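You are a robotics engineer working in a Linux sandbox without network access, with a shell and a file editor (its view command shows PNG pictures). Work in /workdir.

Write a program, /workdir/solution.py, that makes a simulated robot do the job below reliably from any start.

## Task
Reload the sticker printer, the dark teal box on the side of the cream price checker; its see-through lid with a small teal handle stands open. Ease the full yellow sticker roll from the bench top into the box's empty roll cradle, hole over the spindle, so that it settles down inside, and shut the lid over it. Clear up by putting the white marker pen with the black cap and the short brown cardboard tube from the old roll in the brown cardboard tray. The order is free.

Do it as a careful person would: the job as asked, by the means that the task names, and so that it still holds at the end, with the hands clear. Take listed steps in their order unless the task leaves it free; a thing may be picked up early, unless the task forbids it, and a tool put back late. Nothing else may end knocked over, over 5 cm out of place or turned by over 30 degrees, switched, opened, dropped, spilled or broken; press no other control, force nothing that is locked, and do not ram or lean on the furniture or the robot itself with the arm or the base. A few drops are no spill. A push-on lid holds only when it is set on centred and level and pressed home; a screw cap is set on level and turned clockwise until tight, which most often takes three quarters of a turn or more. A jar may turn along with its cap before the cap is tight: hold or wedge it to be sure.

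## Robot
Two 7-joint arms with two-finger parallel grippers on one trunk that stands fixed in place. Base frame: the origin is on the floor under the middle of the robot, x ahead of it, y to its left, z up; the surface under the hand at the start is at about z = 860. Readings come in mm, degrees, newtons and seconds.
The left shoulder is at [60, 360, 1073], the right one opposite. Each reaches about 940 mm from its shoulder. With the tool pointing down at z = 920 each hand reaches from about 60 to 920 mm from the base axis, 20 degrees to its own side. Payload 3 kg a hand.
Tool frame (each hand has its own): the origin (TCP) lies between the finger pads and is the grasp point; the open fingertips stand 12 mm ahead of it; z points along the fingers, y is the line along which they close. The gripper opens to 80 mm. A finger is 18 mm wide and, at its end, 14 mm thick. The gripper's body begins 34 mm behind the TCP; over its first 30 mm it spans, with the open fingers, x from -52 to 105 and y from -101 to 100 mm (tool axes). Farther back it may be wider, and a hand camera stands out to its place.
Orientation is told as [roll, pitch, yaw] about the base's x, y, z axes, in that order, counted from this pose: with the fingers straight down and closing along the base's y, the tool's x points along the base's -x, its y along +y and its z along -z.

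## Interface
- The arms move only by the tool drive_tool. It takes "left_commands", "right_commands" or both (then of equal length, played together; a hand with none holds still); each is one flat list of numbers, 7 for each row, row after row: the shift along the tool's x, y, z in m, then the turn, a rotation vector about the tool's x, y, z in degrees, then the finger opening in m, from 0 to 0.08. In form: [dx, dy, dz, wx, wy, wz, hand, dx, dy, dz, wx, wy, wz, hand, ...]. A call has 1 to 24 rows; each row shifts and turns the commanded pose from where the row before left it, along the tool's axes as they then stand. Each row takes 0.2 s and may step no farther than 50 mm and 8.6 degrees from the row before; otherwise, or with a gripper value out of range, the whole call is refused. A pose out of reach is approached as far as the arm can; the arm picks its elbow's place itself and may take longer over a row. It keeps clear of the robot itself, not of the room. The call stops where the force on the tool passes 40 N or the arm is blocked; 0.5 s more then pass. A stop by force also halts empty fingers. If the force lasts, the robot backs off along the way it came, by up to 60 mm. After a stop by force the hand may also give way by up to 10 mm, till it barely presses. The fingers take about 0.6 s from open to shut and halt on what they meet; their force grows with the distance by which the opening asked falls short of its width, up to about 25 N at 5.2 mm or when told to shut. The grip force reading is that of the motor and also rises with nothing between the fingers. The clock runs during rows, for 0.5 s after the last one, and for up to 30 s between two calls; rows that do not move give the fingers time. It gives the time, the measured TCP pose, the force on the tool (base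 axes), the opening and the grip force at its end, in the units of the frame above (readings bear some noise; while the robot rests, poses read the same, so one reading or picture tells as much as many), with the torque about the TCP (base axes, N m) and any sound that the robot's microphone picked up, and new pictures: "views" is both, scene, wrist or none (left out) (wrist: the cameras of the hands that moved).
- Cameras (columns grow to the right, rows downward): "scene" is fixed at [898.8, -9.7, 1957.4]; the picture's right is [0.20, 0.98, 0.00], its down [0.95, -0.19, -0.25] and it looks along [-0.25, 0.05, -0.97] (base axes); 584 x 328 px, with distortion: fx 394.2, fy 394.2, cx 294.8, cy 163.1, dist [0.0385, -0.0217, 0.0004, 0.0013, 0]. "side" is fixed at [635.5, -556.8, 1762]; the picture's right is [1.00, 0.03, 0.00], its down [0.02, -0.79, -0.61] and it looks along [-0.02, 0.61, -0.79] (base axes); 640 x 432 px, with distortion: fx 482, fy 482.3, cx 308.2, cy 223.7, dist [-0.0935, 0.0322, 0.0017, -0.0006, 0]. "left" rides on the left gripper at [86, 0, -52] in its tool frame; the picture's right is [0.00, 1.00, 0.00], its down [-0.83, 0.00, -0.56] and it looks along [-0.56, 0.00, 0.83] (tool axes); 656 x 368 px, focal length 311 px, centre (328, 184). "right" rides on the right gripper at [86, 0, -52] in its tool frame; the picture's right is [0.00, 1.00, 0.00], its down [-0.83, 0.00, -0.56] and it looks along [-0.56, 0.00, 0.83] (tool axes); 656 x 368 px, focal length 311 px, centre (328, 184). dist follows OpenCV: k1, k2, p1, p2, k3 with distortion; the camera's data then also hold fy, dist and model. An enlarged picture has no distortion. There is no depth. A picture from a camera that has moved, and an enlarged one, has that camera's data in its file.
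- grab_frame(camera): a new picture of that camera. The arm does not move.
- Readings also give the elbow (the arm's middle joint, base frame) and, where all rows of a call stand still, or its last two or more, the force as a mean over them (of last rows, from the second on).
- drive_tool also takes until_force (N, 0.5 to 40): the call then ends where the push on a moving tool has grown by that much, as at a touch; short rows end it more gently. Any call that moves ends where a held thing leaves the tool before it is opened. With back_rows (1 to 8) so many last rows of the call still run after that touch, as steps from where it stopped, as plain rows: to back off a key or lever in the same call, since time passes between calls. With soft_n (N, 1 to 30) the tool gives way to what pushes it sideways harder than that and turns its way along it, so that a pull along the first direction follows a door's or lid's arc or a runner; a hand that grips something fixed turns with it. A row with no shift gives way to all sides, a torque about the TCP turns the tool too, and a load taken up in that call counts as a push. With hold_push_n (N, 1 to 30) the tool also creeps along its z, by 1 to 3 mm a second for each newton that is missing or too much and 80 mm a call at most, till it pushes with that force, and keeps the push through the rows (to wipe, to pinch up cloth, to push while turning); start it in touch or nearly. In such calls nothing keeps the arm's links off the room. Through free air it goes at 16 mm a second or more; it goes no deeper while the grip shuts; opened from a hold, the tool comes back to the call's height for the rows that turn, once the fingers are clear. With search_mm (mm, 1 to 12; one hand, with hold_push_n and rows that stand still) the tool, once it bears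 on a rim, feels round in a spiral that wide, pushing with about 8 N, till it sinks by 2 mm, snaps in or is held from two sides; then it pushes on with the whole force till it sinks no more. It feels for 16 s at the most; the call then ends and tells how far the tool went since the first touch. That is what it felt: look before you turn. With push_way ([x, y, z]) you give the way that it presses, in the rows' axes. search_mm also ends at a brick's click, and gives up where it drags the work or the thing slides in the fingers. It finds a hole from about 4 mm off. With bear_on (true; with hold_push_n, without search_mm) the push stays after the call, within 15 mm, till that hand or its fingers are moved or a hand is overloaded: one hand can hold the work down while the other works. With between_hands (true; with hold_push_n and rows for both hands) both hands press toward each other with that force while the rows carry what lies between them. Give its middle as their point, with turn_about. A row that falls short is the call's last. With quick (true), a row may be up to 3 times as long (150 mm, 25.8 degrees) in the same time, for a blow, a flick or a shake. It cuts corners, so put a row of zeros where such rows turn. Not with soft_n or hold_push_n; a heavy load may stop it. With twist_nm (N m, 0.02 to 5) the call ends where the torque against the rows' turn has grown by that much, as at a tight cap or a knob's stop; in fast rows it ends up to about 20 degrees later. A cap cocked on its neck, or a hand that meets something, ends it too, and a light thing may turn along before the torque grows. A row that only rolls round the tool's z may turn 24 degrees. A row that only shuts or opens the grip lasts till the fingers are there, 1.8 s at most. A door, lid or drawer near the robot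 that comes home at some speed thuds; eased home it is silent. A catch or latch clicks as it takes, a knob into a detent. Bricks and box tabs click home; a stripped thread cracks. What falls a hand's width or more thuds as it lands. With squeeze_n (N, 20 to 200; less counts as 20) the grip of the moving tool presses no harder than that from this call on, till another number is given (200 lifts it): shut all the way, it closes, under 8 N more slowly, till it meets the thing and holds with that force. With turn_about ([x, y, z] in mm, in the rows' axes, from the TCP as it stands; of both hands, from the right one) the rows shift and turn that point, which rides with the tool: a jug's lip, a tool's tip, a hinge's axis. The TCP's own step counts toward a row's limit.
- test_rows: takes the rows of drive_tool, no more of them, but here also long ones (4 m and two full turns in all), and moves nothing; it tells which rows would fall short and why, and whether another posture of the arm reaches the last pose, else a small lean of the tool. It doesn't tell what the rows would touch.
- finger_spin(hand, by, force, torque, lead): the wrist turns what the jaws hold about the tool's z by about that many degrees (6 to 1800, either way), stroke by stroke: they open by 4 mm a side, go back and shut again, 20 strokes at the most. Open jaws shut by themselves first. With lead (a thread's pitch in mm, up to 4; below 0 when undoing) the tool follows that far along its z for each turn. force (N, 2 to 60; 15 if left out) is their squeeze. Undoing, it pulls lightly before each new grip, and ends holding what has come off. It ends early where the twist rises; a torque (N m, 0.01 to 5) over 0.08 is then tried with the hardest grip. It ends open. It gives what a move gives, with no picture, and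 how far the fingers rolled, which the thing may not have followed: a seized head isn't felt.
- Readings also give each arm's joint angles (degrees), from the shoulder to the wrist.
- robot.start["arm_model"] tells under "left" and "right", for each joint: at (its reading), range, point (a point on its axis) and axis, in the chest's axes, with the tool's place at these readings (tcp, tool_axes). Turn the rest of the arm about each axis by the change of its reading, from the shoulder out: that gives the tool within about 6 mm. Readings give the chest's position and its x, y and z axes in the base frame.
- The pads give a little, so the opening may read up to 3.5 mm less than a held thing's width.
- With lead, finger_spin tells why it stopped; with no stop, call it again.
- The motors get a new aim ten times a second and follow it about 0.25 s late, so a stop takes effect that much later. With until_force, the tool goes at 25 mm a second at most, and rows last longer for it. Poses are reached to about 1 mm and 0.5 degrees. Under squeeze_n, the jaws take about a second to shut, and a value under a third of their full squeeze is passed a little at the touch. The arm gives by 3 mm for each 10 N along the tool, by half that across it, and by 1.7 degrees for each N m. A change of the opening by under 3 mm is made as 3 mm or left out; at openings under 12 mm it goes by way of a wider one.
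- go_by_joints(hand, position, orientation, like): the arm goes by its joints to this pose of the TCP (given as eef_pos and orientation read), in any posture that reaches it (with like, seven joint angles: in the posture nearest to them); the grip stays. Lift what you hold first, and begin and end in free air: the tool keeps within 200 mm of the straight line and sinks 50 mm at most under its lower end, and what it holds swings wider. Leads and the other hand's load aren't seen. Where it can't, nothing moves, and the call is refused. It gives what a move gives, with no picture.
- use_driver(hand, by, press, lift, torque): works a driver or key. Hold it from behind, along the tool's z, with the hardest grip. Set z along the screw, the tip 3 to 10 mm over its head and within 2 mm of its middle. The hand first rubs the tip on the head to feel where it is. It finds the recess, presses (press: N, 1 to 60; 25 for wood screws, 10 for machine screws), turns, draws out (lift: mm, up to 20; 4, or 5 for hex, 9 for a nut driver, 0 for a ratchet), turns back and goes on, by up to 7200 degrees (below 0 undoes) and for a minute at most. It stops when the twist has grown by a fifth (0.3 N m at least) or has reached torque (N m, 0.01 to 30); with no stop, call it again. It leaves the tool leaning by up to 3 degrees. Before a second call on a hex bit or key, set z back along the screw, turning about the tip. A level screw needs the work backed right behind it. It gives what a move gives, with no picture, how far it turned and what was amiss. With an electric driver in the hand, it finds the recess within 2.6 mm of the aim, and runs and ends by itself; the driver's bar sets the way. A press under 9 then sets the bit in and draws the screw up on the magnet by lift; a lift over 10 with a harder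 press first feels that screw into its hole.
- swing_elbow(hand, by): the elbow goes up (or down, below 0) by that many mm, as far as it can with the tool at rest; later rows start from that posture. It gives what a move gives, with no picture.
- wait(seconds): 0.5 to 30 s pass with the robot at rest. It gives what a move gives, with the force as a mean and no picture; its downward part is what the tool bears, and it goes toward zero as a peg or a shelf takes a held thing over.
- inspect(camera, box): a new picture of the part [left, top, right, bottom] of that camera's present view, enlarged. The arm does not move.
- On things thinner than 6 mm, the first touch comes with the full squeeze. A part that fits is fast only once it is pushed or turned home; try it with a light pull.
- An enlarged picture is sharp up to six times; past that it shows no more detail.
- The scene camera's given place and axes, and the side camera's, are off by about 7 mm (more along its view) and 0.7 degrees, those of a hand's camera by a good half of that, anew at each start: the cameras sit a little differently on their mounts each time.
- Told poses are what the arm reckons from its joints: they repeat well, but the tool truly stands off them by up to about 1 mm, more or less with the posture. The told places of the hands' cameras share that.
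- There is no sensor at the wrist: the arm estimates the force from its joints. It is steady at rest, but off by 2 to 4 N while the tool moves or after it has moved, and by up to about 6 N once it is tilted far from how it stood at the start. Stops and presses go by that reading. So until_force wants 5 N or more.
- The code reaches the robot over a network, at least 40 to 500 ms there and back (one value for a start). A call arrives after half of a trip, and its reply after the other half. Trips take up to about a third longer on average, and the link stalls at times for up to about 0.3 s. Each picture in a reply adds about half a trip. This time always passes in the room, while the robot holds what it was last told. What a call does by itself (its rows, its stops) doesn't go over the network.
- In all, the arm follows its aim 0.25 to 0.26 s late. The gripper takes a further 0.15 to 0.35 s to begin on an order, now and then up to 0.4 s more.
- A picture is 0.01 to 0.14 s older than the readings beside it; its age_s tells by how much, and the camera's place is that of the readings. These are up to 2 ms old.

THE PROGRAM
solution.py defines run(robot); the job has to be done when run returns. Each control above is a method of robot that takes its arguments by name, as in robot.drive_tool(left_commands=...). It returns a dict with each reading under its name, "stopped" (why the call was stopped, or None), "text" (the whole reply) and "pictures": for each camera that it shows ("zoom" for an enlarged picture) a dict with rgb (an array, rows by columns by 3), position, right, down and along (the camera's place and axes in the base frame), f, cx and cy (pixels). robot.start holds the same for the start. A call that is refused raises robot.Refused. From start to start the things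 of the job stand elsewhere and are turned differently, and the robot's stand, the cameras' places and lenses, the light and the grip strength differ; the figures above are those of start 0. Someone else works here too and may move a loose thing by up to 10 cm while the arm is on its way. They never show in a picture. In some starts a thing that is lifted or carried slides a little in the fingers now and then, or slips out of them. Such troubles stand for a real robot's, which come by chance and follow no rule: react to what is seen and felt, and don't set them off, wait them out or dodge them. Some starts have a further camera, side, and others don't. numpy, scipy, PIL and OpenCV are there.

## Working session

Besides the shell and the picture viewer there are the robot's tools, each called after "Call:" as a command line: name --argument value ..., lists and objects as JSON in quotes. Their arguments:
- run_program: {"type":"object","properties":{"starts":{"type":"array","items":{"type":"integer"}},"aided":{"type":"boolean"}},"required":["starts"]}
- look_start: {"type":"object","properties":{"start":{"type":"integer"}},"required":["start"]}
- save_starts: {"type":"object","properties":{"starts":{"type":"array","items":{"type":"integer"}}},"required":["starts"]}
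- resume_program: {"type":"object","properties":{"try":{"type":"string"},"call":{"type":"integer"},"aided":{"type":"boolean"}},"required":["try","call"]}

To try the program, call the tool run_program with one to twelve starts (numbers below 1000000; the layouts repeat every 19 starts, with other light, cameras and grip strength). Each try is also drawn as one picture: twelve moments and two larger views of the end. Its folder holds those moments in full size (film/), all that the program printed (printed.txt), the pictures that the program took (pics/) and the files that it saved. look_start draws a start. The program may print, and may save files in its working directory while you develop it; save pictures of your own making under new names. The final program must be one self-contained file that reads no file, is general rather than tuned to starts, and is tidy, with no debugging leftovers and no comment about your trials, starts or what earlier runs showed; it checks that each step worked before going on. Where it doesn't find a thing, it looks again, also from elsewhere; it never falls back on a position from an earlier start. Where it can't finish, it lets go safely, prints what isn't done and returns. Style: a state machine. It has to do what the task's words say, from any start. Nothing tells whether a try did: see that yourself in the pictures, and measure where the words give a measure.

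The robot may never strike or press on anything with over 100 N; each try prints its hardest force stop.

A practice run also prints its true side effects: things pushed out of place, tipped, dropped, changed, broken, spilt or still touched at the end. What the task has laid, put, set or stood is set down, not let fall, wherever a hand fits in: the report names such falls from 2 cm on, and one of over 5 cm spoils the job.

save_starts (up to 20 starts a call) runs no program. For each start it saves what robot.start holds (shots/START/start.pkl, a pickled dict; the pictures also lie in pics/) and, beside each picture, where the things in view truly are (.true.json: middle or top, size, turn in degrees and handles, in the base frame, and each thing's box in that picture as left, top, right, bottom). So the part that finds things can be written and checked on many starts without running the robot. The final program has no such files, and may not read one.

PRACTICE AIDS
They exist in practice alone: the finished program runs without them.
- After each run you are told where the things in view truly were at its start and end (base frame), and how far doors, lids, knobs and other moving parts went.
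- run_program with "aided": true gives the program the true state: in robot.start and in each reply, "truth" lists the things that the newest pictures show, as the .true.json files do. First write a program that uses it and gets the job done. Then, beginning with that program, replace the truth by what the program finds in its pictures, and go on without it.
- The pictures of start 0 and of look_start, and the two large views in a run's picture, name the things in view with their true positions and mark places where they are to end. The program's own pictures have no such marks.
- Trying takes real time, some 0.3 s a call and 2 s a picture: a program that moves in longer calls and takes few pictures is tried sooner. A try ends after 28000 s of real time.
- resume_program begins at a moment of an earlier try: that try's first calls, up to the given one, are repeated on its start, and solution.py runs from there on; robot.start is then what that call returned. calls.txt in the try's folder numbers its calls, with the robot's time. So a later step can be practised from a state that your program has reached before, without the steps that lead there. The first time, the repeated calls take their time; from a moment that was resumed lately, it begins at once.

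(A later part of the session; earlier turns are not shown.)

Call:
run_program --starts '[200,201,202,203,204,205,206,207,208,209,210,211]'

```text
start 200: the program ran to its end; ended at 158 s after 95 calls; force stops 0; side effects: none; picture: runs/026_start200/film.png
truly, at the start (base frame, mm): sticker roll middle [768.0, 16.0, 882.0], turned -151.0 degrees; sticker roll bay top [718.0, -274.0, 905.0], turned -180.0 degrees; sticker roll lid middle [717.0, -338.0, 1013.0], turned to 105.0 degrees (shut 0.0, open 105.0); marker pen middle [961.0, 272.0, 869.0], turned 160.0 degrees; cardboard delivery tray middle [950.0, 100.0, 887.0], turned -180.0 degrees; empty roll core middle [652.0, 218.0, 882.0], turned 54.0 degrees; bottle cap middle [541.0, -656.0, 1272.0], turned -166.0 degrees; green tea price tag middle [310.0, -593.0, 1331.0], turned -180.0 degrees; green tea bottle middle [541.0, -656.0, 1203.0], turned -166.0 degrees; green tea price tag middle [330.0, -592.0, 1105.0], turned -180.0 degrees; bottle cap middle [380.0, -657.0, 1272.0], turned -164.0 degrees; bottle cap middle [605.0, -662.0, 1272.0], turned 165.0 degrees; green tea bottle middle [380.0, -657.0, 1203.0], turned -164.0 degrees; green tea bottle middle [605.0, -662.0, 1203.0], turned 165.0 degrees; green tea price tag middle [700.0, -592.0, 1105.0], turned -180.0 degrees; print button middle [787.0, -267.0, 1011.0], slid to -0.0 (shut 0.0, open 3.0)
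truly, at the end (base frame, mm): sticker roll middle [716.0, -274.0, 927.0], turned 142.0 degrees; sticker roll lid middle [717.0, -267.0, 959.0], turned to 0.0 degrees (shut 0.0, open 105.0); marker pen middle [941.0, 124.0, 873.0], turned -179.0 degrees; cardboard delivery tray middle [950.0, 100.0, 887.0], turned 180.0 degrees; empty roll core middle [881.0, 88.0, 886.0], turned 64.0 degrees; print button middle [787.0, -267.0, 1011.0], slid to -0.0 (shut 0.0, open 3.0); battery pack middle [655.0, -270.0, 897.0], turned -180.0 degrees; power button middle [843.0, -267.0, 1011.0], slid to -0.0 (shut 0.0, open 3.0); sponge middle [660.0, -40.0, 876.0]
truly, parts that move: sticker roll lid turns from 0 (shut) to 105 (open) degrees: 105 at the start, 0 to 105 on the way, 0 at the end; print button slides from 0 (shut) to 3 (open) mm: -0 at the start, -0 to -0 on the way, -0 at the end; power button slides from 0 (shut) to 3 (open) mm: -0 at the start, -0 to -0 on the way, -0 at the end; spares drawer slides from 0 (shut) to 330 (open) mm: 0 at the start, 0 to 0 on the way, 0 at the end; kitchen scale tare button slides from 0 (shut) to 2 (open) mm: -0 at the start, -0 to -0 on the way, -0 at the end; stationery drawer slides from 0 (shut) to 330 (open) mm: 0 at the start, 0 to 0 on the way, 0 at the end
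The job is done.

start 201: the program ran to its end; ended at 220 s after 121 calls; force stops 0; side effects: none; picture: runs/026_start201/film.png
truly, at the start (base frame, mm): sticker roll middle [722.0, 111.0, 882.0], turned -50.0 degrees; sticker roll bay top [667.0, -224.0, 905.0], turned 180.0 degrees; sticker roll lid middle [667.0, -288.0, 1013.0], turned to 105.0 degrees (shut 0.0, open 105.0); marker pen middle [777.0, 244.0, 869.0], turned -64.0 degrees; cardboard delivery tray middle [976.0, 179.0, 887.0], turned 179.0 degrees; empty roll core middle [667.0, 331.0, 882.0], turned 42.0 degrees; print button middle [737.0, -217.0, 1011.0], slid to -0.0 (shut 0.0, open 3.0); power button middle [793.0, -217.0, 1011.0], slid to -0.0 (shut 0.0, open 3.0); battery pack middle [604.0, -220.0, 897.0], turned 180.0 degrees; green tea price tag middle [650.0, -542.0, 1105.0], turned 180.0 degrees; sponge middle [610.0, 10.0, 876.0]; green tea bottle middle [491.0, -606.0, 1203.0], turned -166.0 degrees; green tea bottle middle [555.0, -612.0, 1203.0], turned 165.0 degrees; bottle cap middle [491.0, -606.0, 1272.0], turned -166.0 degrees; bottle cap middle [555.0, -612.0, 1272.0], turned 165.0 degrees; green tea bottle middle [619.0, -609.0, 1203.0], turned -172.0 degrees
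truly, at the end (base frame, mm): sticker roll middle [666.0, -223.0, 927.0], turned -120.0 degrees; sticker roll bay top [667.0, -224.0, 905.0], turned 180.0 degrees; sticker roll lid middle [667.0, -217.0, 959.0], turned to -0.0 degrees (shut 0.0, open 105.0); marker pen middle [956.0, 203.0, 873.0], turned 0.0 degrees; cardboard delivery tray middle [976.0, 179.0, 887.0], turned 179.0 degrees; empty roll core middle [906.0, 167.0, 886.0], turned 45.0 degrees; print button middle [737.0, -217.0, 1011.0], slid to -0.0 (shut 0.0, open 3.0); power button middle [793.0, -217.0, 1011.0], slid to -0.0 (shut 0.0, open 3.0); battery pack middle [604.0, -220.0, 897.0], turned 180.0 degrees; green tea price tag middle [650.0, -542.0, 1105.0], turned 180.0 degrees; sponge middle [610.0, 10.0, 876.0]; green tea bottle middle [491.0, -606.0, 1203.0], turned -166.0 degrees; bottle cap middle [491.0, -606.0, 1272.0], turned -166.0 degrees; green tea bottle middle [555.0, -612.0, 1203.0], turned 165.0 degrees; bottle cap middle [555.0, -612.0, 1272.0], turned 165.0 degrees; green tea bottle middle [619.0, -609.0, 1203.0], turned -172.0 degrees
truly, parts that move: sticker roll lid turns from 0 (shut) to 105 (open) degrees: 105 at the start, -0 to 105 on the way, -0 at the end; print button slides from 0 (shut) to 3 (open) mm: -0 at the start, -0 to -0 on the way, -0 at the end; power button slides from 0 (shut) to 3 (open) mm: -0 at the start, -0 to -0 on the way, -0 at the end; kitchen scale tare button slides from 0 (shut) to 2 (open) mm: -0 at the start, -0 to -0 on the way, -0 at the end; spares drawer slides from 0 (shut) to 330 (open) mm: 0 at the start, 0 to 0 on the way, 0 at the end; stationery drawer slides from 0 (shut) to 330 (open) mm: 0 at the start, 0 to 0 on the way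, 0 at the end
approach: the pen is no longer where it was
take: the tube slipped out of the fingers
The job is done.

start 202: the program ran to its end; ended at 177 s after 115 calls; force stops 0; side effects: none; picture: runs/026_start202/film.png
truly, at the start (base frame, mm): sticker roll middle [701.0, 48.0, 882.0], turned 98.0 degrees; sticker roll bay top [667.0, -224.0, 905.0], turned 180.0 degrees; sticker roll lid middle [667.0, -288.0, 1013.0], turned to 105.0 degrees (shut 0.0, open 105.0); marker pen middle [914.0, 302.0, 869.0], turned 62.0 degrees; cardboard delivery tray middle [900.0, 150.0, 887.0], turned 180.0 degrees; empty roll core middle [561.0, 201.0, 882.0], turned 30.0 degrees; green tea price tag middle [650.0, -542.0, 1105.0], turned 180.0 degrees; bottle cap middle [619.0, -609.0, 1272.0], turned -172.0 degrees; bottle cap middle [683.0, -606.0, 1272.0], turned 148.0 degrees; green tea bottle middle [619.0, -609.0, 1203.0], turned -172.0 degrees; print button middle [737.0, -217.0, 1011.0], slid to -0.0 (shut 0.0, open 3.0); green tea bottle middle [683.0, -606.0, 1203.0], turned 148.0 degrees; green tea bottle middle [555.0, -612.0, 1203.0], turned 165.0 degrees; green tea bottle middle [491.0, -606.0, 1203.0], turned -166.0 degrees; bottle cap middle [747.0, -612.0, 1272.0], turned 170.0 degrees; power button middle [793.0, -217.0, 1011.0], slid to -0.0 (shut 0.0, open 3.0)
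truly, at the end (base frame, mm): sticker roll middle [667.0, -225.0, 927.0], turned 37.0 degrees; sticker roll bay top [667.0, -224.0, 905.0], turned 180.0 degrees; sticker roll lid middle [667.0, -217.0, 959.0], turned to 0.0 degrees (shut 0.0, open 105.0); marker pen middle [891.0, 176.0, 873.0], turned 0.0 degrees; cardboard delivery tray middle [900.0, 150.0, 887.0], turned 180.0 degrees; empty roll core middle [843.0, 125.0, 886.0], turned 14.0 degrees; print button middle [737.0, -217.0, 1011.0], slid to -0.0 (shut 0.0, open 3.0); power button middle [793.0, -217.0, 1011.0], slid to -0.0 (shut 0.0, open 3.0); battery pack middle [604.0, -220.0, 897.0], turned 180.0 degrees; green tea price tag middle [650.0, -542.0, 1105.0], turned 180.0 degrees; sponge middle [610.0, 10.0, 876.0]; green tea bottle middle [491.0, -606.0, 1203.0], turned -166.0 degrees; green tea bottle middle [555.0, -612.0, 1203.0], turned 165.0 degrees; green tea bottle middle [619.0, -609.0, 1203.0], turned -172.0 degrees; bottle cap middle [619.0, -609.0, 1272.0], turned -172.0 degrees
truly, parts that move: sticker roll lid turns from 0 (shut) to 105 (open) degrees: 105 at the start, 0 to 105 on the way, 0 at the end; print button slides from 0 (shut) to 3 (open) mm: -0 at the start, -0 to -0 on the way, -0 at the end; power button slides from 0 (shut) to 3 (open) mm: -0 at the start, -0 to -0 on the way, -0 at the end; kitchen scale tare button slides from 0 (shut) to 2 (open) mm: -0 at the start, -0 to -0 on the way, -0 at the end; spares drawer slides from 0 (shut) to 330 (open) mm: 0 at the start, 0 to 0 on the way, 0 at the end; stationery drawer slides from 0 (shut) to 330 (open) mm: 0 at the start, 0 to 0 on the way, 0 at the end
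take: the roll slipped out of the fingers
The job is done.

start 203: the program ran to its end; ended at 171 s after 102 calls; force stops 0; side effects: none; picture: runs/026_start203/film.png
truly, at the start (base frame, mm): sticker roll middle [742.0, 131.0, 882.0], turned 160.0 degrees; sticker roll bay top [667.0, -224.0, 905.0], turned 180.0 degrees; sticker roll lid middle [667.0, -288.0, 1013.0], turned to 105.0 degrees (shut 0.0, open 105.0); marker pen middle [822.0, 289.0, 869.0], turned -27.0 degrees; cardboard delivery tray middle [900.0, 150.0, 887.0], turned 180.0 degrees; empty roll core middle [556.0, 128.0, 882.0], turned 96.0 degrees; battery pack middle [604.0, -220.0, 897.0], turned 180.0 degrees; print button middle [737.0, -217.0, 1011.0], slid to -0.0 (shut 0.0, open 3.0); green tea price tag middle [650.0, -542.0, 1105.0], turned 180.0 degrees; green tea bottle middle [491.0, -606.0, 1203.0], turned -166.0 degrees; green tea price tag middle [280.0, -542.0, 1105.0], turned 180.0 degrees; bottle cap middle [491.0, -606.0, 1272.0], turned -166.0 degrees; green tea bottle middle [555.0, -612.0, 1203.0], turned 165.0 degrees; bottle cap middle [555.0, -612.0, 1272.0], turned 165.0 degrees; green tea bottle middle [330.0, -607.0, 1203.0], turned -164.0 degrees; power button middle [793.0, -217.0, 1011.0], slid to -0.0 (shut 0.0, open 3.0)
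truly, at the end (base frame, mm): sticker roll middle [668.0, -225.0, 927.0], turned 97.0 degrees; sticker roll bay top [667.0, -224.0, 905.0], turned 180.0 degrees; sticker roll lid middle [667.0, -217.0, 959.0], turned to -0.0 degrees (shut 0.0, open 105.0); marker pen middle [903.0, 174.0, 873.0], turned 1.0 degrees; cardboard delivery tray middle [900.0, 150.0, 887.0], turned 180.0 degrees; empty roll core middle [879.0, 126.0, 886.0], turned 98.0 degrees; print button middle [737.0, -217.0, 1011.0], slid to -0.0 (shut 0.0, open 3.0); power button middle [793.0, -217.0, 1011.0], slid to -0.0 (shut 0.0, open 3.0); battery pack middle [604.0, -220.0, 897.0], turned 180.0 degrees; green tea price tag middle [650.0, -542.0, 1105.0], turned 180.0 degrees; sponge middle [610.0, 10.0, 876.0]; green tea bottle middle [491.0, -606.0, 1203.0], turned -166.0 degrees; bottle cap middle [491.0, -606.0, 1272.0], turned -166.0 degrees; green tea bottle middle [555.0, -612.0, 1203.0], turned 165.0 degrees; bottle cap middle [555.0, -612.0, 1272.0], turned 165.0 degrees; green tea bottle middle [619.0, -609.0, 1203.0], turned -172.0 degrees
truly, parts that move: sticker roll lid turns from 0 (shut) to 105 (open) degrees: 105 at the start, -0 to 105 on the way, -0 at the end; print button slides from 0 (shut) to 3 (open) mm: -0 at the start, -0 to -0 on the way, -0 at the end; power button slides from 0 (shut) to 3 (open) mm: -0 at the start, -0 to -0 on the way, -0 at the end; kitchen scale tare button slides from 0 (shut) to 2 (open) mm: -0 at the start, -0 to -0 on the way, -0 at the end; spares drawer slides from 0 (shut) to 330 (open) mm: 0 at the start, 0 to 0 on the way, 0 at the end; stationery drawer slides from 0 (shut) to 330 (open) mm: 0 at the start, 0 to 0 on the way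, 0 at the end
The job is done.

start 204: the program ran to its end; ended at 168 s after 95 calls; force stops 0; side effects: none; picture: runs/026_start204/film.png
truly, at the start (base frame, mm): sticker roll middle [721.0, 113.0, 882.0], turned 28.0 degrees; sticker roll bay top [668.0, -224.0, 905.0], turned -180.0 degrees; sticker roll lid middle [667.0, -288.0, 1013.0], turned to 105.0 degrees (shut 0.0, open 105.0); marker pen middle [903.0, 289.0, 869.0], turned -23.0 degrees; cardboard delivery tray middle [900.0, 150.0, 887.0], turned -180.0 degrees; empty roll core middle [770.0, 326.0, 882.0], turned 74.0 degrees; bottle cap middle [491.0, -606.0, 1272.0], turned -166.0 degrees; green tea price tag middle [650.0, -542.0, 1105.0], turned -180.0 degrees; print button middle [737.0, -217.0, 1011.0], slid to -0.0 (shut 0.0, open 3.0); green tea bottle middle [491.0, -606.0, 1203.0], turned -166.0 degrees; bottle cap middle [555.0, -612.0, 1272.0], turned 165.0 degrees; green tea bottle middle [555.0, -612.0, 1203.0], turned 165.0 degrees; bottle cap middle [619.0, -609.0, 1272.0], turned -172.0 degrees; green tea bottle middle [619.0, -609.0, 1203.0], turned -172.0 degrees; green tea bottle middle [521.0, -608.0, 1425.0], turned -171.0 degrees; bottle cap middle [683.0, -606.0, 1272.0], turned 148.0 degrees
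truly, at the end (base frame, mm): sticker roll middle [667.0, -223.0, 927.0], turned -49.0 degrees; sticker roll bay top [668.0, -224.0, 905.0], turned -180.0 degrees; sticker roll lid middle [667.0, -217.0, 959.0], turned to -0.0 degrees (shut 0.0, open 105.0); marker pen middle [887.0, 171.0, 873.0], turned 1.0 degrees; cardboard delivery tray middle [900.0, 150.0, 887.0], turned 180.0 degrees; empty roll core middle [876.0, 125.0, 886.0], turned 45.0 degrees; print button middle [737.0, -217.0, 1011.0], slid to -0.0 (shut 0.0, open 3.0); power button middle [793.0, -217.0, 1011.0], slid to -0.0 (shut 0.0, open 3.0); battery pack middle [605.0, -220.0, 897.0], turned -180.0 degrees; green tea price tag middle [650.0, -542.0, 1105.0], turned -180.0 degrees; sponge middle [610.0, 10.0, 876.0]; green tea bottle middle [491.0, -606.0, 1203.0], turned -166.0 degrees; bottle cap middle [491.0, -606.0, 1272.0], turned -166.0 degrees; green tea bottle middle [555.0, -612.0, 1203.0], turned 165.0 degrees; bottle cap middle [555.0, -612.0, 1272.0], turned 165.0 degrees; green tea bottle middle [619.0, -609.0, 1203.0], turned -172.0 degrees
truly, parts that move: sticker roll lid turns from 0 (shut) to 105 (open) degrees: 105 at the start, -0 to 105 on the way, -0 at the end; print button slides from 0 (shut) to 3 (open) mm: -0 at the start, -0 to -0 on the way, -0 at the end; power button slides from 0 (shut) to 3 (open) mm: -0 at the start, -0 to -0 on the way, -0 at the end; kitchen scale tare button slides from 0 (shut) to 2 (open) mm: -0 at the start, -0 to -0 on the way, -0 at the end; spares drawer slides from 0 (shut) to 330 (open) mm: 0 at the start, 0 to 0 on the way, 0 at the end; stationery drawer slides from 0 (shut) to 330 (open) mm: 0 at the start, 0 to 0 on the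 way, 0 at the end
The job is done.

start 205: the program ran to its end; ended at 196 s after 88 calls; force stops 0; side effects: none; picture: runs/026_start205/film.png
truly, at the start (base frame, mm): sticker roll middle [741.0, 141.0, 882.0], turned -158.0 degrees; sticker roll bay top [667.0, -224.0, 905.0], turned 180.0 degrees; sticker roll lid middle [667.0, -288.0, 1013.0], turned to 105.0 degrees (shut 0.0, open 105.0); marker pen middle [815.0, 294.0, 869.0], turned -48.0 degrees; cardboard delivery tray middle [900.0, 150.0, 887.0], turned 180.0 degrees; empty roll core middle [549.0, 220.0, 882.0], turned -165.0 degrees; green tea price tag middle [650.0, -542.0, 1105.0], turned 180.0 degrees; print button middle [737.0, -217.0, 1011.0], slid to -0.0 (shut 0.0, open 3.0); green tea bottle middle [619.0, -609.0, 1203.0], turned -172.0 degrees; bottle cap middle [619.0, -609.0, 1272.0], turned -172.0 degrees; green tea bottle middle [555.0, -612.0, 1203.0], turned 165.0 degrees; power button middle [793.0, -217.0, 1011.0], slid to -0.0 (shut 0.0, open 3.0); bottle cap middle [555.0, -612.0, 1272.0], turned 165.0 degrees; green tea bottle middle [491.0, -606.0, 1203.0], turned -166.0 degrees; bottle cap middle [491.0, -606.0, 1272.0], turned -166.0 degrees; green tea bottle middle [683.0, -606.0, 1203.0], turned 148.0 degrees
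truly, at the end (base frame, mm): sticker roll middle [666.0, -223.0, 927.0], turned 137.0 degrees; sticker roll bay top [667.0, -224.0, 905.0], turned 180.0 degrees; sticker roll lid middle [667.0, -217.0, 959.0], turned to -0.0 degrees (shut 0.0, open 105.0); marker pen middle [885.0, 175.0, 873.0], turned 178.0 degrees; cardboard delivery tray middle [900.0, 150.0, 887.0], turned 180.0 degrees; empty roll core middle [877.0, 125.0, 886.0], turned -175.0 degrees; print button middle [737.0, -217.0, 1011.0], slid to -0.0 (shut 0.0, open 3.0); power button middle [793.0, -217.0, 1011.0], slid to -0.0 (shut 0.0, open 3.0); battery pack middle [604.0, -220.0, 897.0], turned 180.0 degrees; green tea price tag middle [650.0, -542.0, 1105.0], turned 180.0 degrees; sponge middle [610.0, 10.0, 876.0]; green tea bottle middle [491.0, -606.0, 1203.0], turned -166.0 degrees; bottle cap middle [491.0, -606.0, 1272.0], turned -166.0 degrees; green tea bottle middle [555.0, -612.0, 1203.0], turned 165.0 degrees; bottle cap middle [555.0, -612.0, 1272.0], turned 165.0 degrees; green tea bottle middle [619.0, -609.0, 1203.0], turned -172.0 degrees
truly, parts that move: sticker roll lid turns from 0 (shut) to 105 (open) degrees: 105 at the start, -0 to 105 on the way, -0 at the end; print button slides from 0 (shut) to 3 (open) mm: -0 at the start, -0 to -0 on the way, -0 at the end; power button slides from 0 (shut) to 3 (open) mm: -0 at the start, -0 to -0 on the way, -0 at the end; kitchen scale tare button slides from 0 (shut) to 2 (open) mm: -0 at the start, -0 to -0 on the way, -0 at the end; spares drawer slides from 0 (shut) to 330 (open) mm: 0 at the start, 0 to 0 on the way, 0 at the end; stationery drawer slides from 0 (shut) to 330 (open) mm: 0 at the start, 0 to 0 on the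 way, 0 at the end
The job is done.

start 206: the program ran to its end; ended at 201 s after 96 calls; force stops 0; side effects: none; picture: runs/026_start206/film.png
truly, at the start (base frame, mm): sticker roll middle [575.0, 86.0, 882.0], turned -74.0 degrees; sticker roll bay top [667.0, -274.0, 905.0], turned 180.0 degrees; sticker roll lid middle [667.0, -338.0, 1013.0], turned to 105.0 degrees (shut 0.0, open 105.0); marker pen middle [863.0, 211.0, 869.0], turned -12.0 degrees; cardboard delivery tray middle [900.0, 100.0, 887.0], turned 180.0 degrees; empty roll core middle [551.0, 171.0, 882.0], turned 117.0 degrees; print button middle [737.0, -267.0, 1011.0], slid to -0.0 (shut 0.0, open 3.0); battery pack middle [604.0, -270.0, 897.0], turned 180.0 degrees; power button middle [793.0, -267.0, 1011.0], slid to -0.0 (shut 0.0, open 3.0); sponge middle [610.0, -40.0, 876.0]; green tea price tag middle [650.0, -592.0, 1105.0], turned 180.0 degrees; green tea price tag middle [280.0, -592.0, 1105.0], turned 180.0 degrees; green tea bottle middle [491.0, -656.0, 1203.0], turned -166.0 degrees; green tea bottle middle [555.0, -662.0, 1203.0], turned 165.0 degrees; green tea price tag middle [260.0, -593.0, 1331.0], turned 180.0 degrees
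truly, at the end (base frame, mm): sticker roll middle [669.0, -275.0, 927.0], turned -146.0 degrees; sticker roll bay top [667.0, -274.0, 905.0], turned 180.0 degrees; sticker roll lid middle [667.0, -267.0, 959.0], turned to 0.0 degrees (shut 0.0, open 105.0); marker pen middle [882.0, 124.0, 873.0], turned -1.0 degrees; cardboard delivery tray middle [900.0, 100.0, 887.0], turned 180.0 degrees; empty roll core middle [876.0, 76.0, 886.0], turned 106.0 degrees; print button middle [737.0, -267.0, 1011.0], slid to -0.0 (shut 0.0, open 3.0); power button middle [793.0, -267.0, 1011.0], slid to -0.0 (shut 0.0, open 3.0); battery pack middle [604.0, -270.0, 897.0], turned 180.0 degrees; sponge middle [610.0, -40.0, 876.0]; green tea price tag middle [650.0, -592.0, 1105.0], turned 180.0 degrees
truly, parts that move: sticker roll lid turns from 0 (shut) to 105 (open) degrees: 105 at the start, 0 to 105 on the way, 0 at the end; print button slides from 0 (shut) to 3 (open) mm: -0 at the start, -0 to -0 on the way, -0 at the end; power button slides from 0 (shut) to 3 (open) mm: -0 at the start, -0 to -0 on the way, -0 at the end; kitchen scale tare button slides from 0 (shut) to 2 (open) mm: -0 at the start, -0 to -0 on the way, -0 at the end
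The job is done.

start 207: the program ran to its end; ended at 153 s after 92 calls; force stops 0; side effects: none; picture: runs/026_start207/film.png
truly, at the start (base frame, mm): sticker roll middle [621.0, 138.0, 882.0], turned -43.0 degrees; sticker roll bay top [667.0, -224.0, 905.0], turned 180.0 degrees; sticker roll lid middle [667.0, -288.0, 1013.0], turned to 105.0 degrees (shut 0.0, open 105.0); marker pen middle [853.0, 296.0, 869.0], turned -136.0 degrees; cardboard delivery tray middle [900.0, 150.0, 887.0], turned 180.0 degrees; empty roll core middle [738.0, 225.0, 882.0], turned 38.0 degrees; print button middle [737.0, -217.0, 1011.0], slid to -0.0 (shut 0.0, open 3.0); power button middle [793.0, -217.0, 1011.0], slid to -0.0 (shut 0.0, open 3.0); battery pack middle [604.0, -220.0, 897.0], turned 180.0 degrees; green tea price tag middle [650.0, -542.0, 1105.0], turned 180.0 degrees; green tea bottle middle [491.0, -606.0, 1203.0], turned -166.0 degrees; green tea bottle middle [555.0, -612.0, 1203.0], turned 165.0 degrees; green tea bottle middle [619.0, -609.0, 1203.0], turned -172.0 degrees; green tea bottle middle [683.0, -606.0, 1203.0], turned 148.0 degrees; green tea bottle middle [582.0, -609.0, 1425.0], turned -168.0 degrees; green tea price tag middle [280.0, -542.0, 1105.0], turned 180.0 degrees
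truly, at the end (base frame, mm): sticker roll middle [666.0, -225.0, 927.0], turned -113.0 degrees; sticker roll bay top [667.0, -224.0, 905.0], turned 180.0 degrees; sticker roll lid middle [667.0, -217.0, 959.0], turned to -0.0 degrees (shut 0.0, open 105.0); marker pen middle [889.0, 176.0, 873.0], turned -179.0 degrees; cardboard delivery tray middle [900.0, 150.0, 887.0], turned 180.0 degrees; empty roll core middle [877.0, 125.0, 886.0], turned 15.0 degrees; print button middle [737.0, -217.0, 1011.0], slid to -0.0 (shut 0.0, open 3.0); power button middle [793.0, -217.0, 1011.0], slid to -0.0 (shut 0.0, open 3.0); battery pack middle [604.0, -220.0, 897.0], turned 180.0 degrees; green tea price tag middle [650.0, -542.0, 1105.0], turned 180.0 degrees; sponge middle [610.0, 10.0, 876.0]; green tea bottle middle [491.0, -606.0, 1203.0], turned -166.0 degrees; green tea bottle middle [555.0, -612.0, 1203.0], turned 165.0 degrees; green tea bottle middle [619.0, -609.0, 1203.0], turned -172.0 degrees
truly, parts that move: sticker roll lid turns from 0 (shut) to 105 (open) degrees: 105 at the start, -0 to 105 on the way, -0 at the end; print button slides from 0 (shut) to 3 (open) mm: -0 at the start, -0 to -0 on the way, -0 at the end; power button slides from 0 (shut) to 3 (open) mm: -0 at the start, -0 to -0 on the way, -0 at the end; kitchen scale tare button slides from 0 (shut) to 2 (open) mm: -0 at the start, -0 to -0 on the way, -0 at the end; spares drawer slides from 0 (shut) to 330 (open) mm: 0 at the start, 0 to 0 on the way, 0 at the end; stationery drawer slides from 0 (shut) to 330 (open) mm: 0 at the start, 0 to 0 on the way, 0 at the end
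The job is done.

start 208: the program ran to its end; ended at 212 s after 130 calls; force stops 0; side effects: none; picture: runs/026_start208/film.png
truly, at the start (base frame, mm): sticker roll middle [686.0, 178.0, 882.0], turned -128.0 degrees; sticker roll bay top [667.0, -224.0, 905.0], turned 180.0 degrees; sticker roll lid middle [667.0, -288.0, 1013.0], turned to 105.0 degrees (shut 0.0, open 105.0); marker pen middle [944.0, 317.0, 869.0], turned -6.0 degrees; cardboard delivery tray middle [900.0, 150.0, 887.0], turned 180.0 degrees; empty roll core middle [844.0, 323.0, 882.0], turned 19.0 degrees; print button middle [737.0, -217.0, 1011.0], slid to -0.0 (shut 0.0, open 3.0); power button middle [793.0, -217.0, 1011.0], slid to -0.0 (shut 0.0, open 3.0); battery pack middle [604.0, -220.0, 897.0], turned 180.0 degrees; green tea price tag middle [650.0, -542.0, 1105.0], turned 180.0 degrees; sponge middle [610.0, 10.0, 876.0]; green tea bottle middle [619.0, -609.0, 1203.0], turned -172.0 degrees; green tea bottle middle [555.0, -612.0, 1203.0], turned 165.0 degrees; green tea bottle middle [491.0, -606.0, 1203.0], turned -166.0 degrees; green tea bottle middle [683.0, -606.0, 1203.0], turned 148.0 degrees; bottle cap middle [619.0, -609.0, 1272.0], turned -172.0 degrees
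truly, at the end (base frame, mm): sticker roll middle [666.0, -227.0, 927.0], turned 146.0 degrees; sticker roll bay top [667.0, -224.0, 905.0], turned 180.0 degrees; sticker roll lid middle [667.0, -217.0, 959.0], turned to -0.0 degrees (shut 0.0, open 105.0); marker pen middle [895.0, 172.0, 873.0], turned 2.0 degrees; cardboard delivery tray middle [900.0, 150.0, 887.0], turned 180.0 degrees; empty roll core middle [876.0, 123.0, 886.0], turned 15.0 degrees; print button middle [737.0, -217.0, 1011.0], slid to -0.0 (shut 0.0, open 3.0); power button middle [793.0, -217.0, 1011.0], slid to -0.0 (shut 0.0, open 3.0); battery pack middle [604.0, -220.0, 897.0], turned 180.0 degrees; green tea price tag middle [650.0, -542.0, 1105.0], turned 180.0 degrees; sponge middle [610.0, 10.0, 876.0]; green tea bottle middle [491.0, -606.0, 1203.0], turned -166.0 degrees; bottle cap middle [491.0, -606.0, 1272.0], turned -166.0 degrees; green tea bottle middle [555.0, -612.0, 1203.0], turned 165.0 degrees; bottle cap middle [555.0, -612.0, 1272.0], turned 165.0 degrees; green tea bottle middle [619.0, -609.0, 1203.0], turned -172.0 degrees
truly, parts that move: sticker roll lid turns from 0 (shut) to 105 (open) degrees: 105 at the start, -0 to 105 on the way, -0 at the end; print button slides from 0 (shut) to 3 (open) mm: -0 at the start, -0 to -0 on the way, -0 at the end; power button slides from 0 (shut) to 3 (open) mm: -0 at the start, -0 to -0 on the way, -0 at the end; kitchen scale tare button slides from 0 (shut) to 2 (open) mm: -0 at the start, -0 to -0 on the way, -0 at the end; spares drawer slides from 0 (shut) to 330 (open) mm: 0 at the start, 0 to 0 on the way, 0 at the end; stationery drawer slides from 0 (shut) to 330 (open) mm: 0 at the start, 0 to 0 on the way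, 0 at the end
take: the fingers missed the pen
seat_roll: the roll slipped out of the fingers
The job is done.

start 209: the program ran to its end; ended at 303 s after 200 calls; force stops 0; side effects: none; picture: runs/026_start209/film.png
truly, at the start (base frame, mm): sticker roll middle [741.0, 93.0, 882.0], turned 124.0 degrees; sticker roll bay top [667.0, -224.0, 905.0], turned 180.0 degrees; sticker roll lid middle [667.0, -288.0, 1013.0], turned to 105.0 degrees (shut 0.0, open 105.0); marker pen middle [874.0, 314.0, 869.0], turned -33.0 degrees; cardboard delivery tray middle [900.0, 150.0, 887.0], turned 180.0 degrees; empty roll core middle [677.0, 281.0, 882.0], turned -95.0 degrees; print button middle [737.0, -217.0, 1011.0], slid to -0.0 (shut 0.0, open 3.0); power button middle [793.0, -217.0, 1011.0], slid to -0.0 (shut 0.0, open 3.0); green tea price tag middle [650.0, -542.0, 1105.0], turned 180.0 degrees; battery pack middle [604.0, -220.0, 897.0], turned 180.0 degrees; bottle cap middle [619.0, -609.0, 1272.0], turned -172.0 degrees; green tea bottle middle [555.0, -612.0, 1203.0], turned 165.0 degrees; green tea bottle middle [491.0, -606.0, 1203.0], turned -166.0 degrees; green tea bottle middle [619.0, -609.0, 1203.0], turned -172.0 degrees; sponge middle [610.0, 10.0, 876.0]; bottle cap middle [683.0, -606.0, 1272.0], turned 148.0 degrees
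truly, at the end (base frame, mm): sticker roll middle [741.0, 93.0, 882.0], turned 124.0 degrees; sticker roll bay top [667.0, -224.0, 905.0], turned 180.0 degrees; sticker roll lid middle [667.0, -288.0, 1013.0], turned to 105.0 degrees (shut 0.0, open 105.0); marker pen middle [899.0, 173.0, 873.0], turned 1.0 degrees; cardboard delivery tray middle [900.0, 150.0, 887.0], turned 180.0 degrees; empty roll core middle [876.0, 125.0, 886.0], turned -112.0 degrees; print button middle [737.0, -217.0, 1011.0], slid to -0.0 (shut 0.0, open 3.0); power button middle [793.0, -217.0, 1011.0], slid to -0.0 (shut 0.0, open 3.0); battery pack middle [604.0, -220.0, 897.0], turned 180.0 degrees; green tea price tag middle [650.0, -542.0, 1105.0], turned 180.0 degrees; sponge middle [610.0, 10.0, 876.0]; green tea bottle middle [491.0, -606.0, 1203.0], turned -166.0 degrees; green tea bottle middle [555.0, -612.0, 1203.0], turned 165.0 degrees; green tea bottle middle [619.0, -609.0, 1203.0], turned -172.0 degrees; bottle cap middle [619.0, -609.0, 1272.0], turned -172.0 degrees
truly, parts that move: sticker roll lid turns from 0 (shut) to 105 (open) degrees: 105 at the start, 105 to 105 on the way, 105 at the end; print button slides from 0 (shut) to 3 (open) mm: -0 at the start, -0 to -0 on the way, -0 at the end; power button slides from 0 (shut) to 3 (open) mm: -0 at the start, -0 to -0 on the way, -0 at the end; kitchen scale tare button slides from 0 (shut) to 2 (open) mm: -0 at the start, -0 to -0 on the way, -0 at the end; spares drawer slides from 0 (shut) to 330 (open) mm: 0 at the start, 0 to 0 on the way, 0 at the end; stationery drawer slides from 0 (shut) to 330 (open) mm: 0 at the start, 0 to 0 on the way, 0 at the end
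approach: the roll is no longer where it was
approach: the roll is no longer where it was
approach: the roll is no longer where it was
approach: the roll is no longer where it was
approach: the roll is no longer where it was
approach: the roll is no longer where it was
approach: the roll is no longer where it was
approach: the roll is no longer where it was
approach: the roll is no longer where it was
approach: the roll is no longer where it was
Not done: the roll isn't in the cradle; the lid isn't shut

start 210: the program ran to its end; ended at 157 s after 99 calls; force stops 0; side effects: none; picture: runs/026_start210/film.png
truly, at the start (base frame, mm): sticker roll middle [755.0, 167.0, 882.0], turned 139.0 degrees; sticker roll bay top [718.0, -224.0, 905.0], turned -180.0 degrees; sticker roll lid middle [717.0, -288.0, 1013.0], turned to 105.0 degrees (shut 0.0, open 105.0); marker pen middle [830.0, 292.0, 869.0], turned 9.0 degrees; cardboard delivery tray middle [950.0, 150.0, 887.0], turned -180.0 degrees; empty roll core middle [811.0, 95.0, 882.0], turned -51.0 degrees; print button middle [787.0, -217.0, 1011.0], slid to -0.0 (shut 0.0, open 3.0); power button middle [843.0, -217.0, 1011.0], slid to -0.0 (shut 0.0, open 3.0); battery pack middle [655.0, -220.0, 897.0], turned -180.0 degrees; green tea price tag middle [700.0, -542.0, 1105.0], turned -180.0 degrees; green tea bottle middle [605.0, -612.0, 1203.0], turned 165.0 degrees; green tea bottle middle [669.0, -609.0, 1203.0], turned -172.0 degrees; green tea bottle middle [541.0, -606.0, 1203.0], turned -166.0 degrees; green tea bottle middle [733.0, -606.0, 1203.0], turned 148.0 degrees; sponge middle [660.0, 10.0, 876.0]; green tea bottle middle [797.0, -612.0, 1203.0], turned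 170.0 degrees
truly, at the end (base frame, mm): sticker roll middle [717.0, -225.0, 927.0], turned 67.0 degrees; sticker roll bay top [718.0, -224.0, 905.0], turned -180.0 degrees; sticker roll lid middle [717.0, -217.0, 959.0], turned to -0.0 degrees (shut 0.0, open 105.0); marker pen middle [928.0, 176.0, 873.0], turned 1.0 degrees; cardboard delivery tray middle [950.0, 150.0, 887.0], turned -180.0 degrees; empty roll core middle [878.0, 137.0, 886.0], turned -45.0 degrees; print button middle [787.0, -217.0, 1011.0], slid to -0.0 (shut 0.0, open 3.0); battery pack middle [655.0, -220.0, 897.0], turned -180.0 degrees; power button middle [843.0, -217.0, 1011.0], slid to -0.0 (shut 0.0, open 3.0); green tea price tag middle [700.0, -542.0, 1105.0], turned -180.0 degrees; sponge middle [660.0, 10.0, 876.0]; green tea bottle middle [541.0, -606.0, 1203.0], turned -166.0 degrees; green tea price tag middle [330.0, -542.0, 1105.0], turned -180.0 degrees; green tea bottle middle [605.0, -612.0, 1203.0], turned 165.0 degrees; green tea bottle middle [669.0, -609.0, 1203.0], turned -172.0 degrees
truly, parts that move: sticker roll lid turns from 0 (shut) to 105 (open) degrees: 105 at the start, -0 to 105 on the way, -0 at the end; print button slides from 0 (shut) to 3 (open) mm: -0 at the start, -0 to -0 on the way, -0 at the end; power button slides from 0 (shut) to 3 (open) mm: -0 at the start, -0 to -0 on the way, -0 at the end; kitchen scale tare button slides from 0 (shut) to 2 (open) mm: -0 at the start, -0 to -0 on the way, -0 at the end; spares drawer slides from 0 (shut) to 330 (open) mm: 0 at the start, 0 to 0 on the way, 0 at the end
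The job is done.

start 211: the program ran to its end; ended at 179 s after 100 calls; force stops 0; side effects: none; picture: runs/026_start211/film.png
truly, at the start (base frame, mm): sticker roll middle [581.0, 139.0, 882.0], turned -155.0 degrees; sticker roll bay top [668.0, -224.0, 905.0], turned -180.0 degrees; sticker roll lid middle [667.0, -288.0, 1013.0], turned to 105.0 degrees (shut 0.0, open 105.0); marker pen middle [761.0, 293.0, 869.0], turned 89.0 degrees; cardboard delivery tray middle [900.0, 150.0, 887.0], turned -180.0 degrees; empty roll core middle [593.0, 222.0, 882.0], turned -19.0 degrees; print button middle [737.0, -217.0, 1011.0], slid to -0.0 (shut 0.0, open 3.0); green tea price tag middle [650.0, -542.0, 1105.0], turned -180.0 degrees; power button middle [793.0, -217.0, 1011.0], slid to -0.0 (shut 0.0, open 3.0); green tea bottle middle [555.0, -612.0, 1203.0], turned 165.0 degrees; green tea bottle middle [619.0, -609.0, 1203.0], turned -172.0 degrees; green tea bottle middle [491.0, -606.0, 1203.0], turned -166.0 degrees; battery pack middle [605.0, -220.0, 897.0], turned -180.0 degrees; green tea bottle middle [683.0, -606.0, 1203.0], turned 148.0 degrees; green tea bottle middle [582.0, -608.0, 1425.0], turned -168.0 degrees; green tea bottle middle [521.0, -608.0, 1425.0], turned -171.0 degrees
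truly, at the end (base frame, mm): sticker roll middle [669.0, -225.0, 927.0], turned 132.0 degrees; sticker roll lid middle [667.0, -217.0, 959.0], turned to 0.0 degrees (shut 0.0, open 105.0); marker pen middle [888.0, 174.0, 873.0], turned 0.0 degrees; cardboard delivery tray middle [900.0, 150.0, 887.0], turned -180.0 degrees; empty roll core middle [888.0, 127.0, 886.0], turned -28.0 degrees; print button middle [737.0, -217.0, 1011.0], slid to -0.0 (shut 0.0, open 3.0); power button middle [793.0, -217.0, 1011.0], slid to -0.0 (shut 0.0, open 3.0); battery pack middle [605.0, -220.0, 897.0], turned -180.0 degrees; green tea price tag middle [650.0, -542.0, 1105.0], turned -180.0 degrees; sponge middle [610.0, 10.0, 876.0]; green tea bottle middle [491.0, -606.0, 1203.0], turned -166.0 degrees; green tea bottle middle [555.0, -612.0, 1203.0], turned 165.0 degrees; green tea bottle middle [619.0, -609.0, 1203.0], turned -172.0 degrees
truly, parts that move: sticker roll lid turns from 0 (shut) to 105 (open) degrees: 105 at the start, 0 to 105 on the way, 0 at the end; print button slides from 0 (shut) to 3 (open) mm: -0 at the start, -0 to -0 on the way, -0 at the end; power button slides from 0 (shut) to 3 (open) mm: -0 at the start, -0 to -0 on the way, -0 at the end; kitchen scale tare button slides from 0 (shut) to 2 (open) mm: -0 at the start, -0 to -0 on the way, -0 at the end; spares drawer slides from 0 (shut) to 330 (open) mm: 0 at the start, 0 to 0 on the way, 0 at the end
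approach: the pen is no longer where it was
The job is done.
```

```bash
cd /workdir; cp solution.py dev/good_026.py; ls runs/026_start209 runs/026_start209/pics | head -80; cat runs/026_start209/calls.txt | sed -n 50,90p | cut -c1-200
```

```text
runs/026_start209:
calls.txt
film
film.png
pics
printed.txt
solution.py

runs/026_start209/pics:
000_left.json
000_left.png
000_right.json
000_right.png
000_scene.json
000_scene.png
000_side.json
000_side.png
008_right.json
008_right.png
011_right.json
011_right.png
014_left.json
014_left.png
018_left.json
018_left.png
021_left.json
021_left.png
025_left.json
025_left.png
029_left.json
029_left.png
043_left.json
043_left.png
049_left.json
049_left.png
053_left.json
053_left.png
058_left.json
058_left.png
067_left.json
067_left.png
073_left.json
073_left.png
078_right.json
078_right.png
083_right.json
083_right.png
086_right.json
086_right.png
094_left.json
094_left.png
099_right.json
099_right.png
102_right.json
102_right.png
104_right.json
104_right.png
110_left.json
110_left.png
114_right.json
114_right.png
117_right.json
117_right.png
119_right.json
119_right.png
125_left.json
125_left.png
130_right.json
130_right.png
133_right.json
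133_right.png
136_right.json
136_right.png
143_left.json
143_left.png
148_right.json
148_right.png
151_right.json
151_right.png
153_right.json
50 81.1 s drive_tool
51 82.8 s drive_tool
52 84.1 s drive_tool
53 87.3 s drive_tool
54 87.5 s grab_frame
55 90.5 s drive_tool
56 91.8 s drive_tool
57 93.3 s drive_tool
58 94.8 s drive_tool
59 95.0 s grab_frame
60 98.4 s drive_tool
61 100.4 s go_by_joints
62 103.3 s drive_tool
63 103.5 s grab_frame
64 104.3 s test_rows
65 105.9 s drive_tool
66 106.8 s drive_tool
67 107.0 s grab_frame
68 108.2 s drive_tool
69 109.1 s drive_tool
70 109.3 s grab_frame
71 111.5 s drive_tool
72 113.5 s drive_tool
73 114.4 s drive_tool
74 116.5 s go_by_joints
75 119.0 s drive_tool
76 119.1 s grab_frame
77 120.9 s drive_tool
78 122.7 s go_by_joints
79 126.4 s drive_tool
80 126.6 s grab_frame
81 127.4 s test_rows
82 128.9 s drive_tool
83 129.1 s grab_frame
84 130.1 s drive_tool
85 130.3 s grab_frame
86 132.7 s drive_tool
87 134.5 s drive_tool
88 137.4 s go_by_joints
89 139.7 s drive_tool
90 139.9 s grab_frame
```

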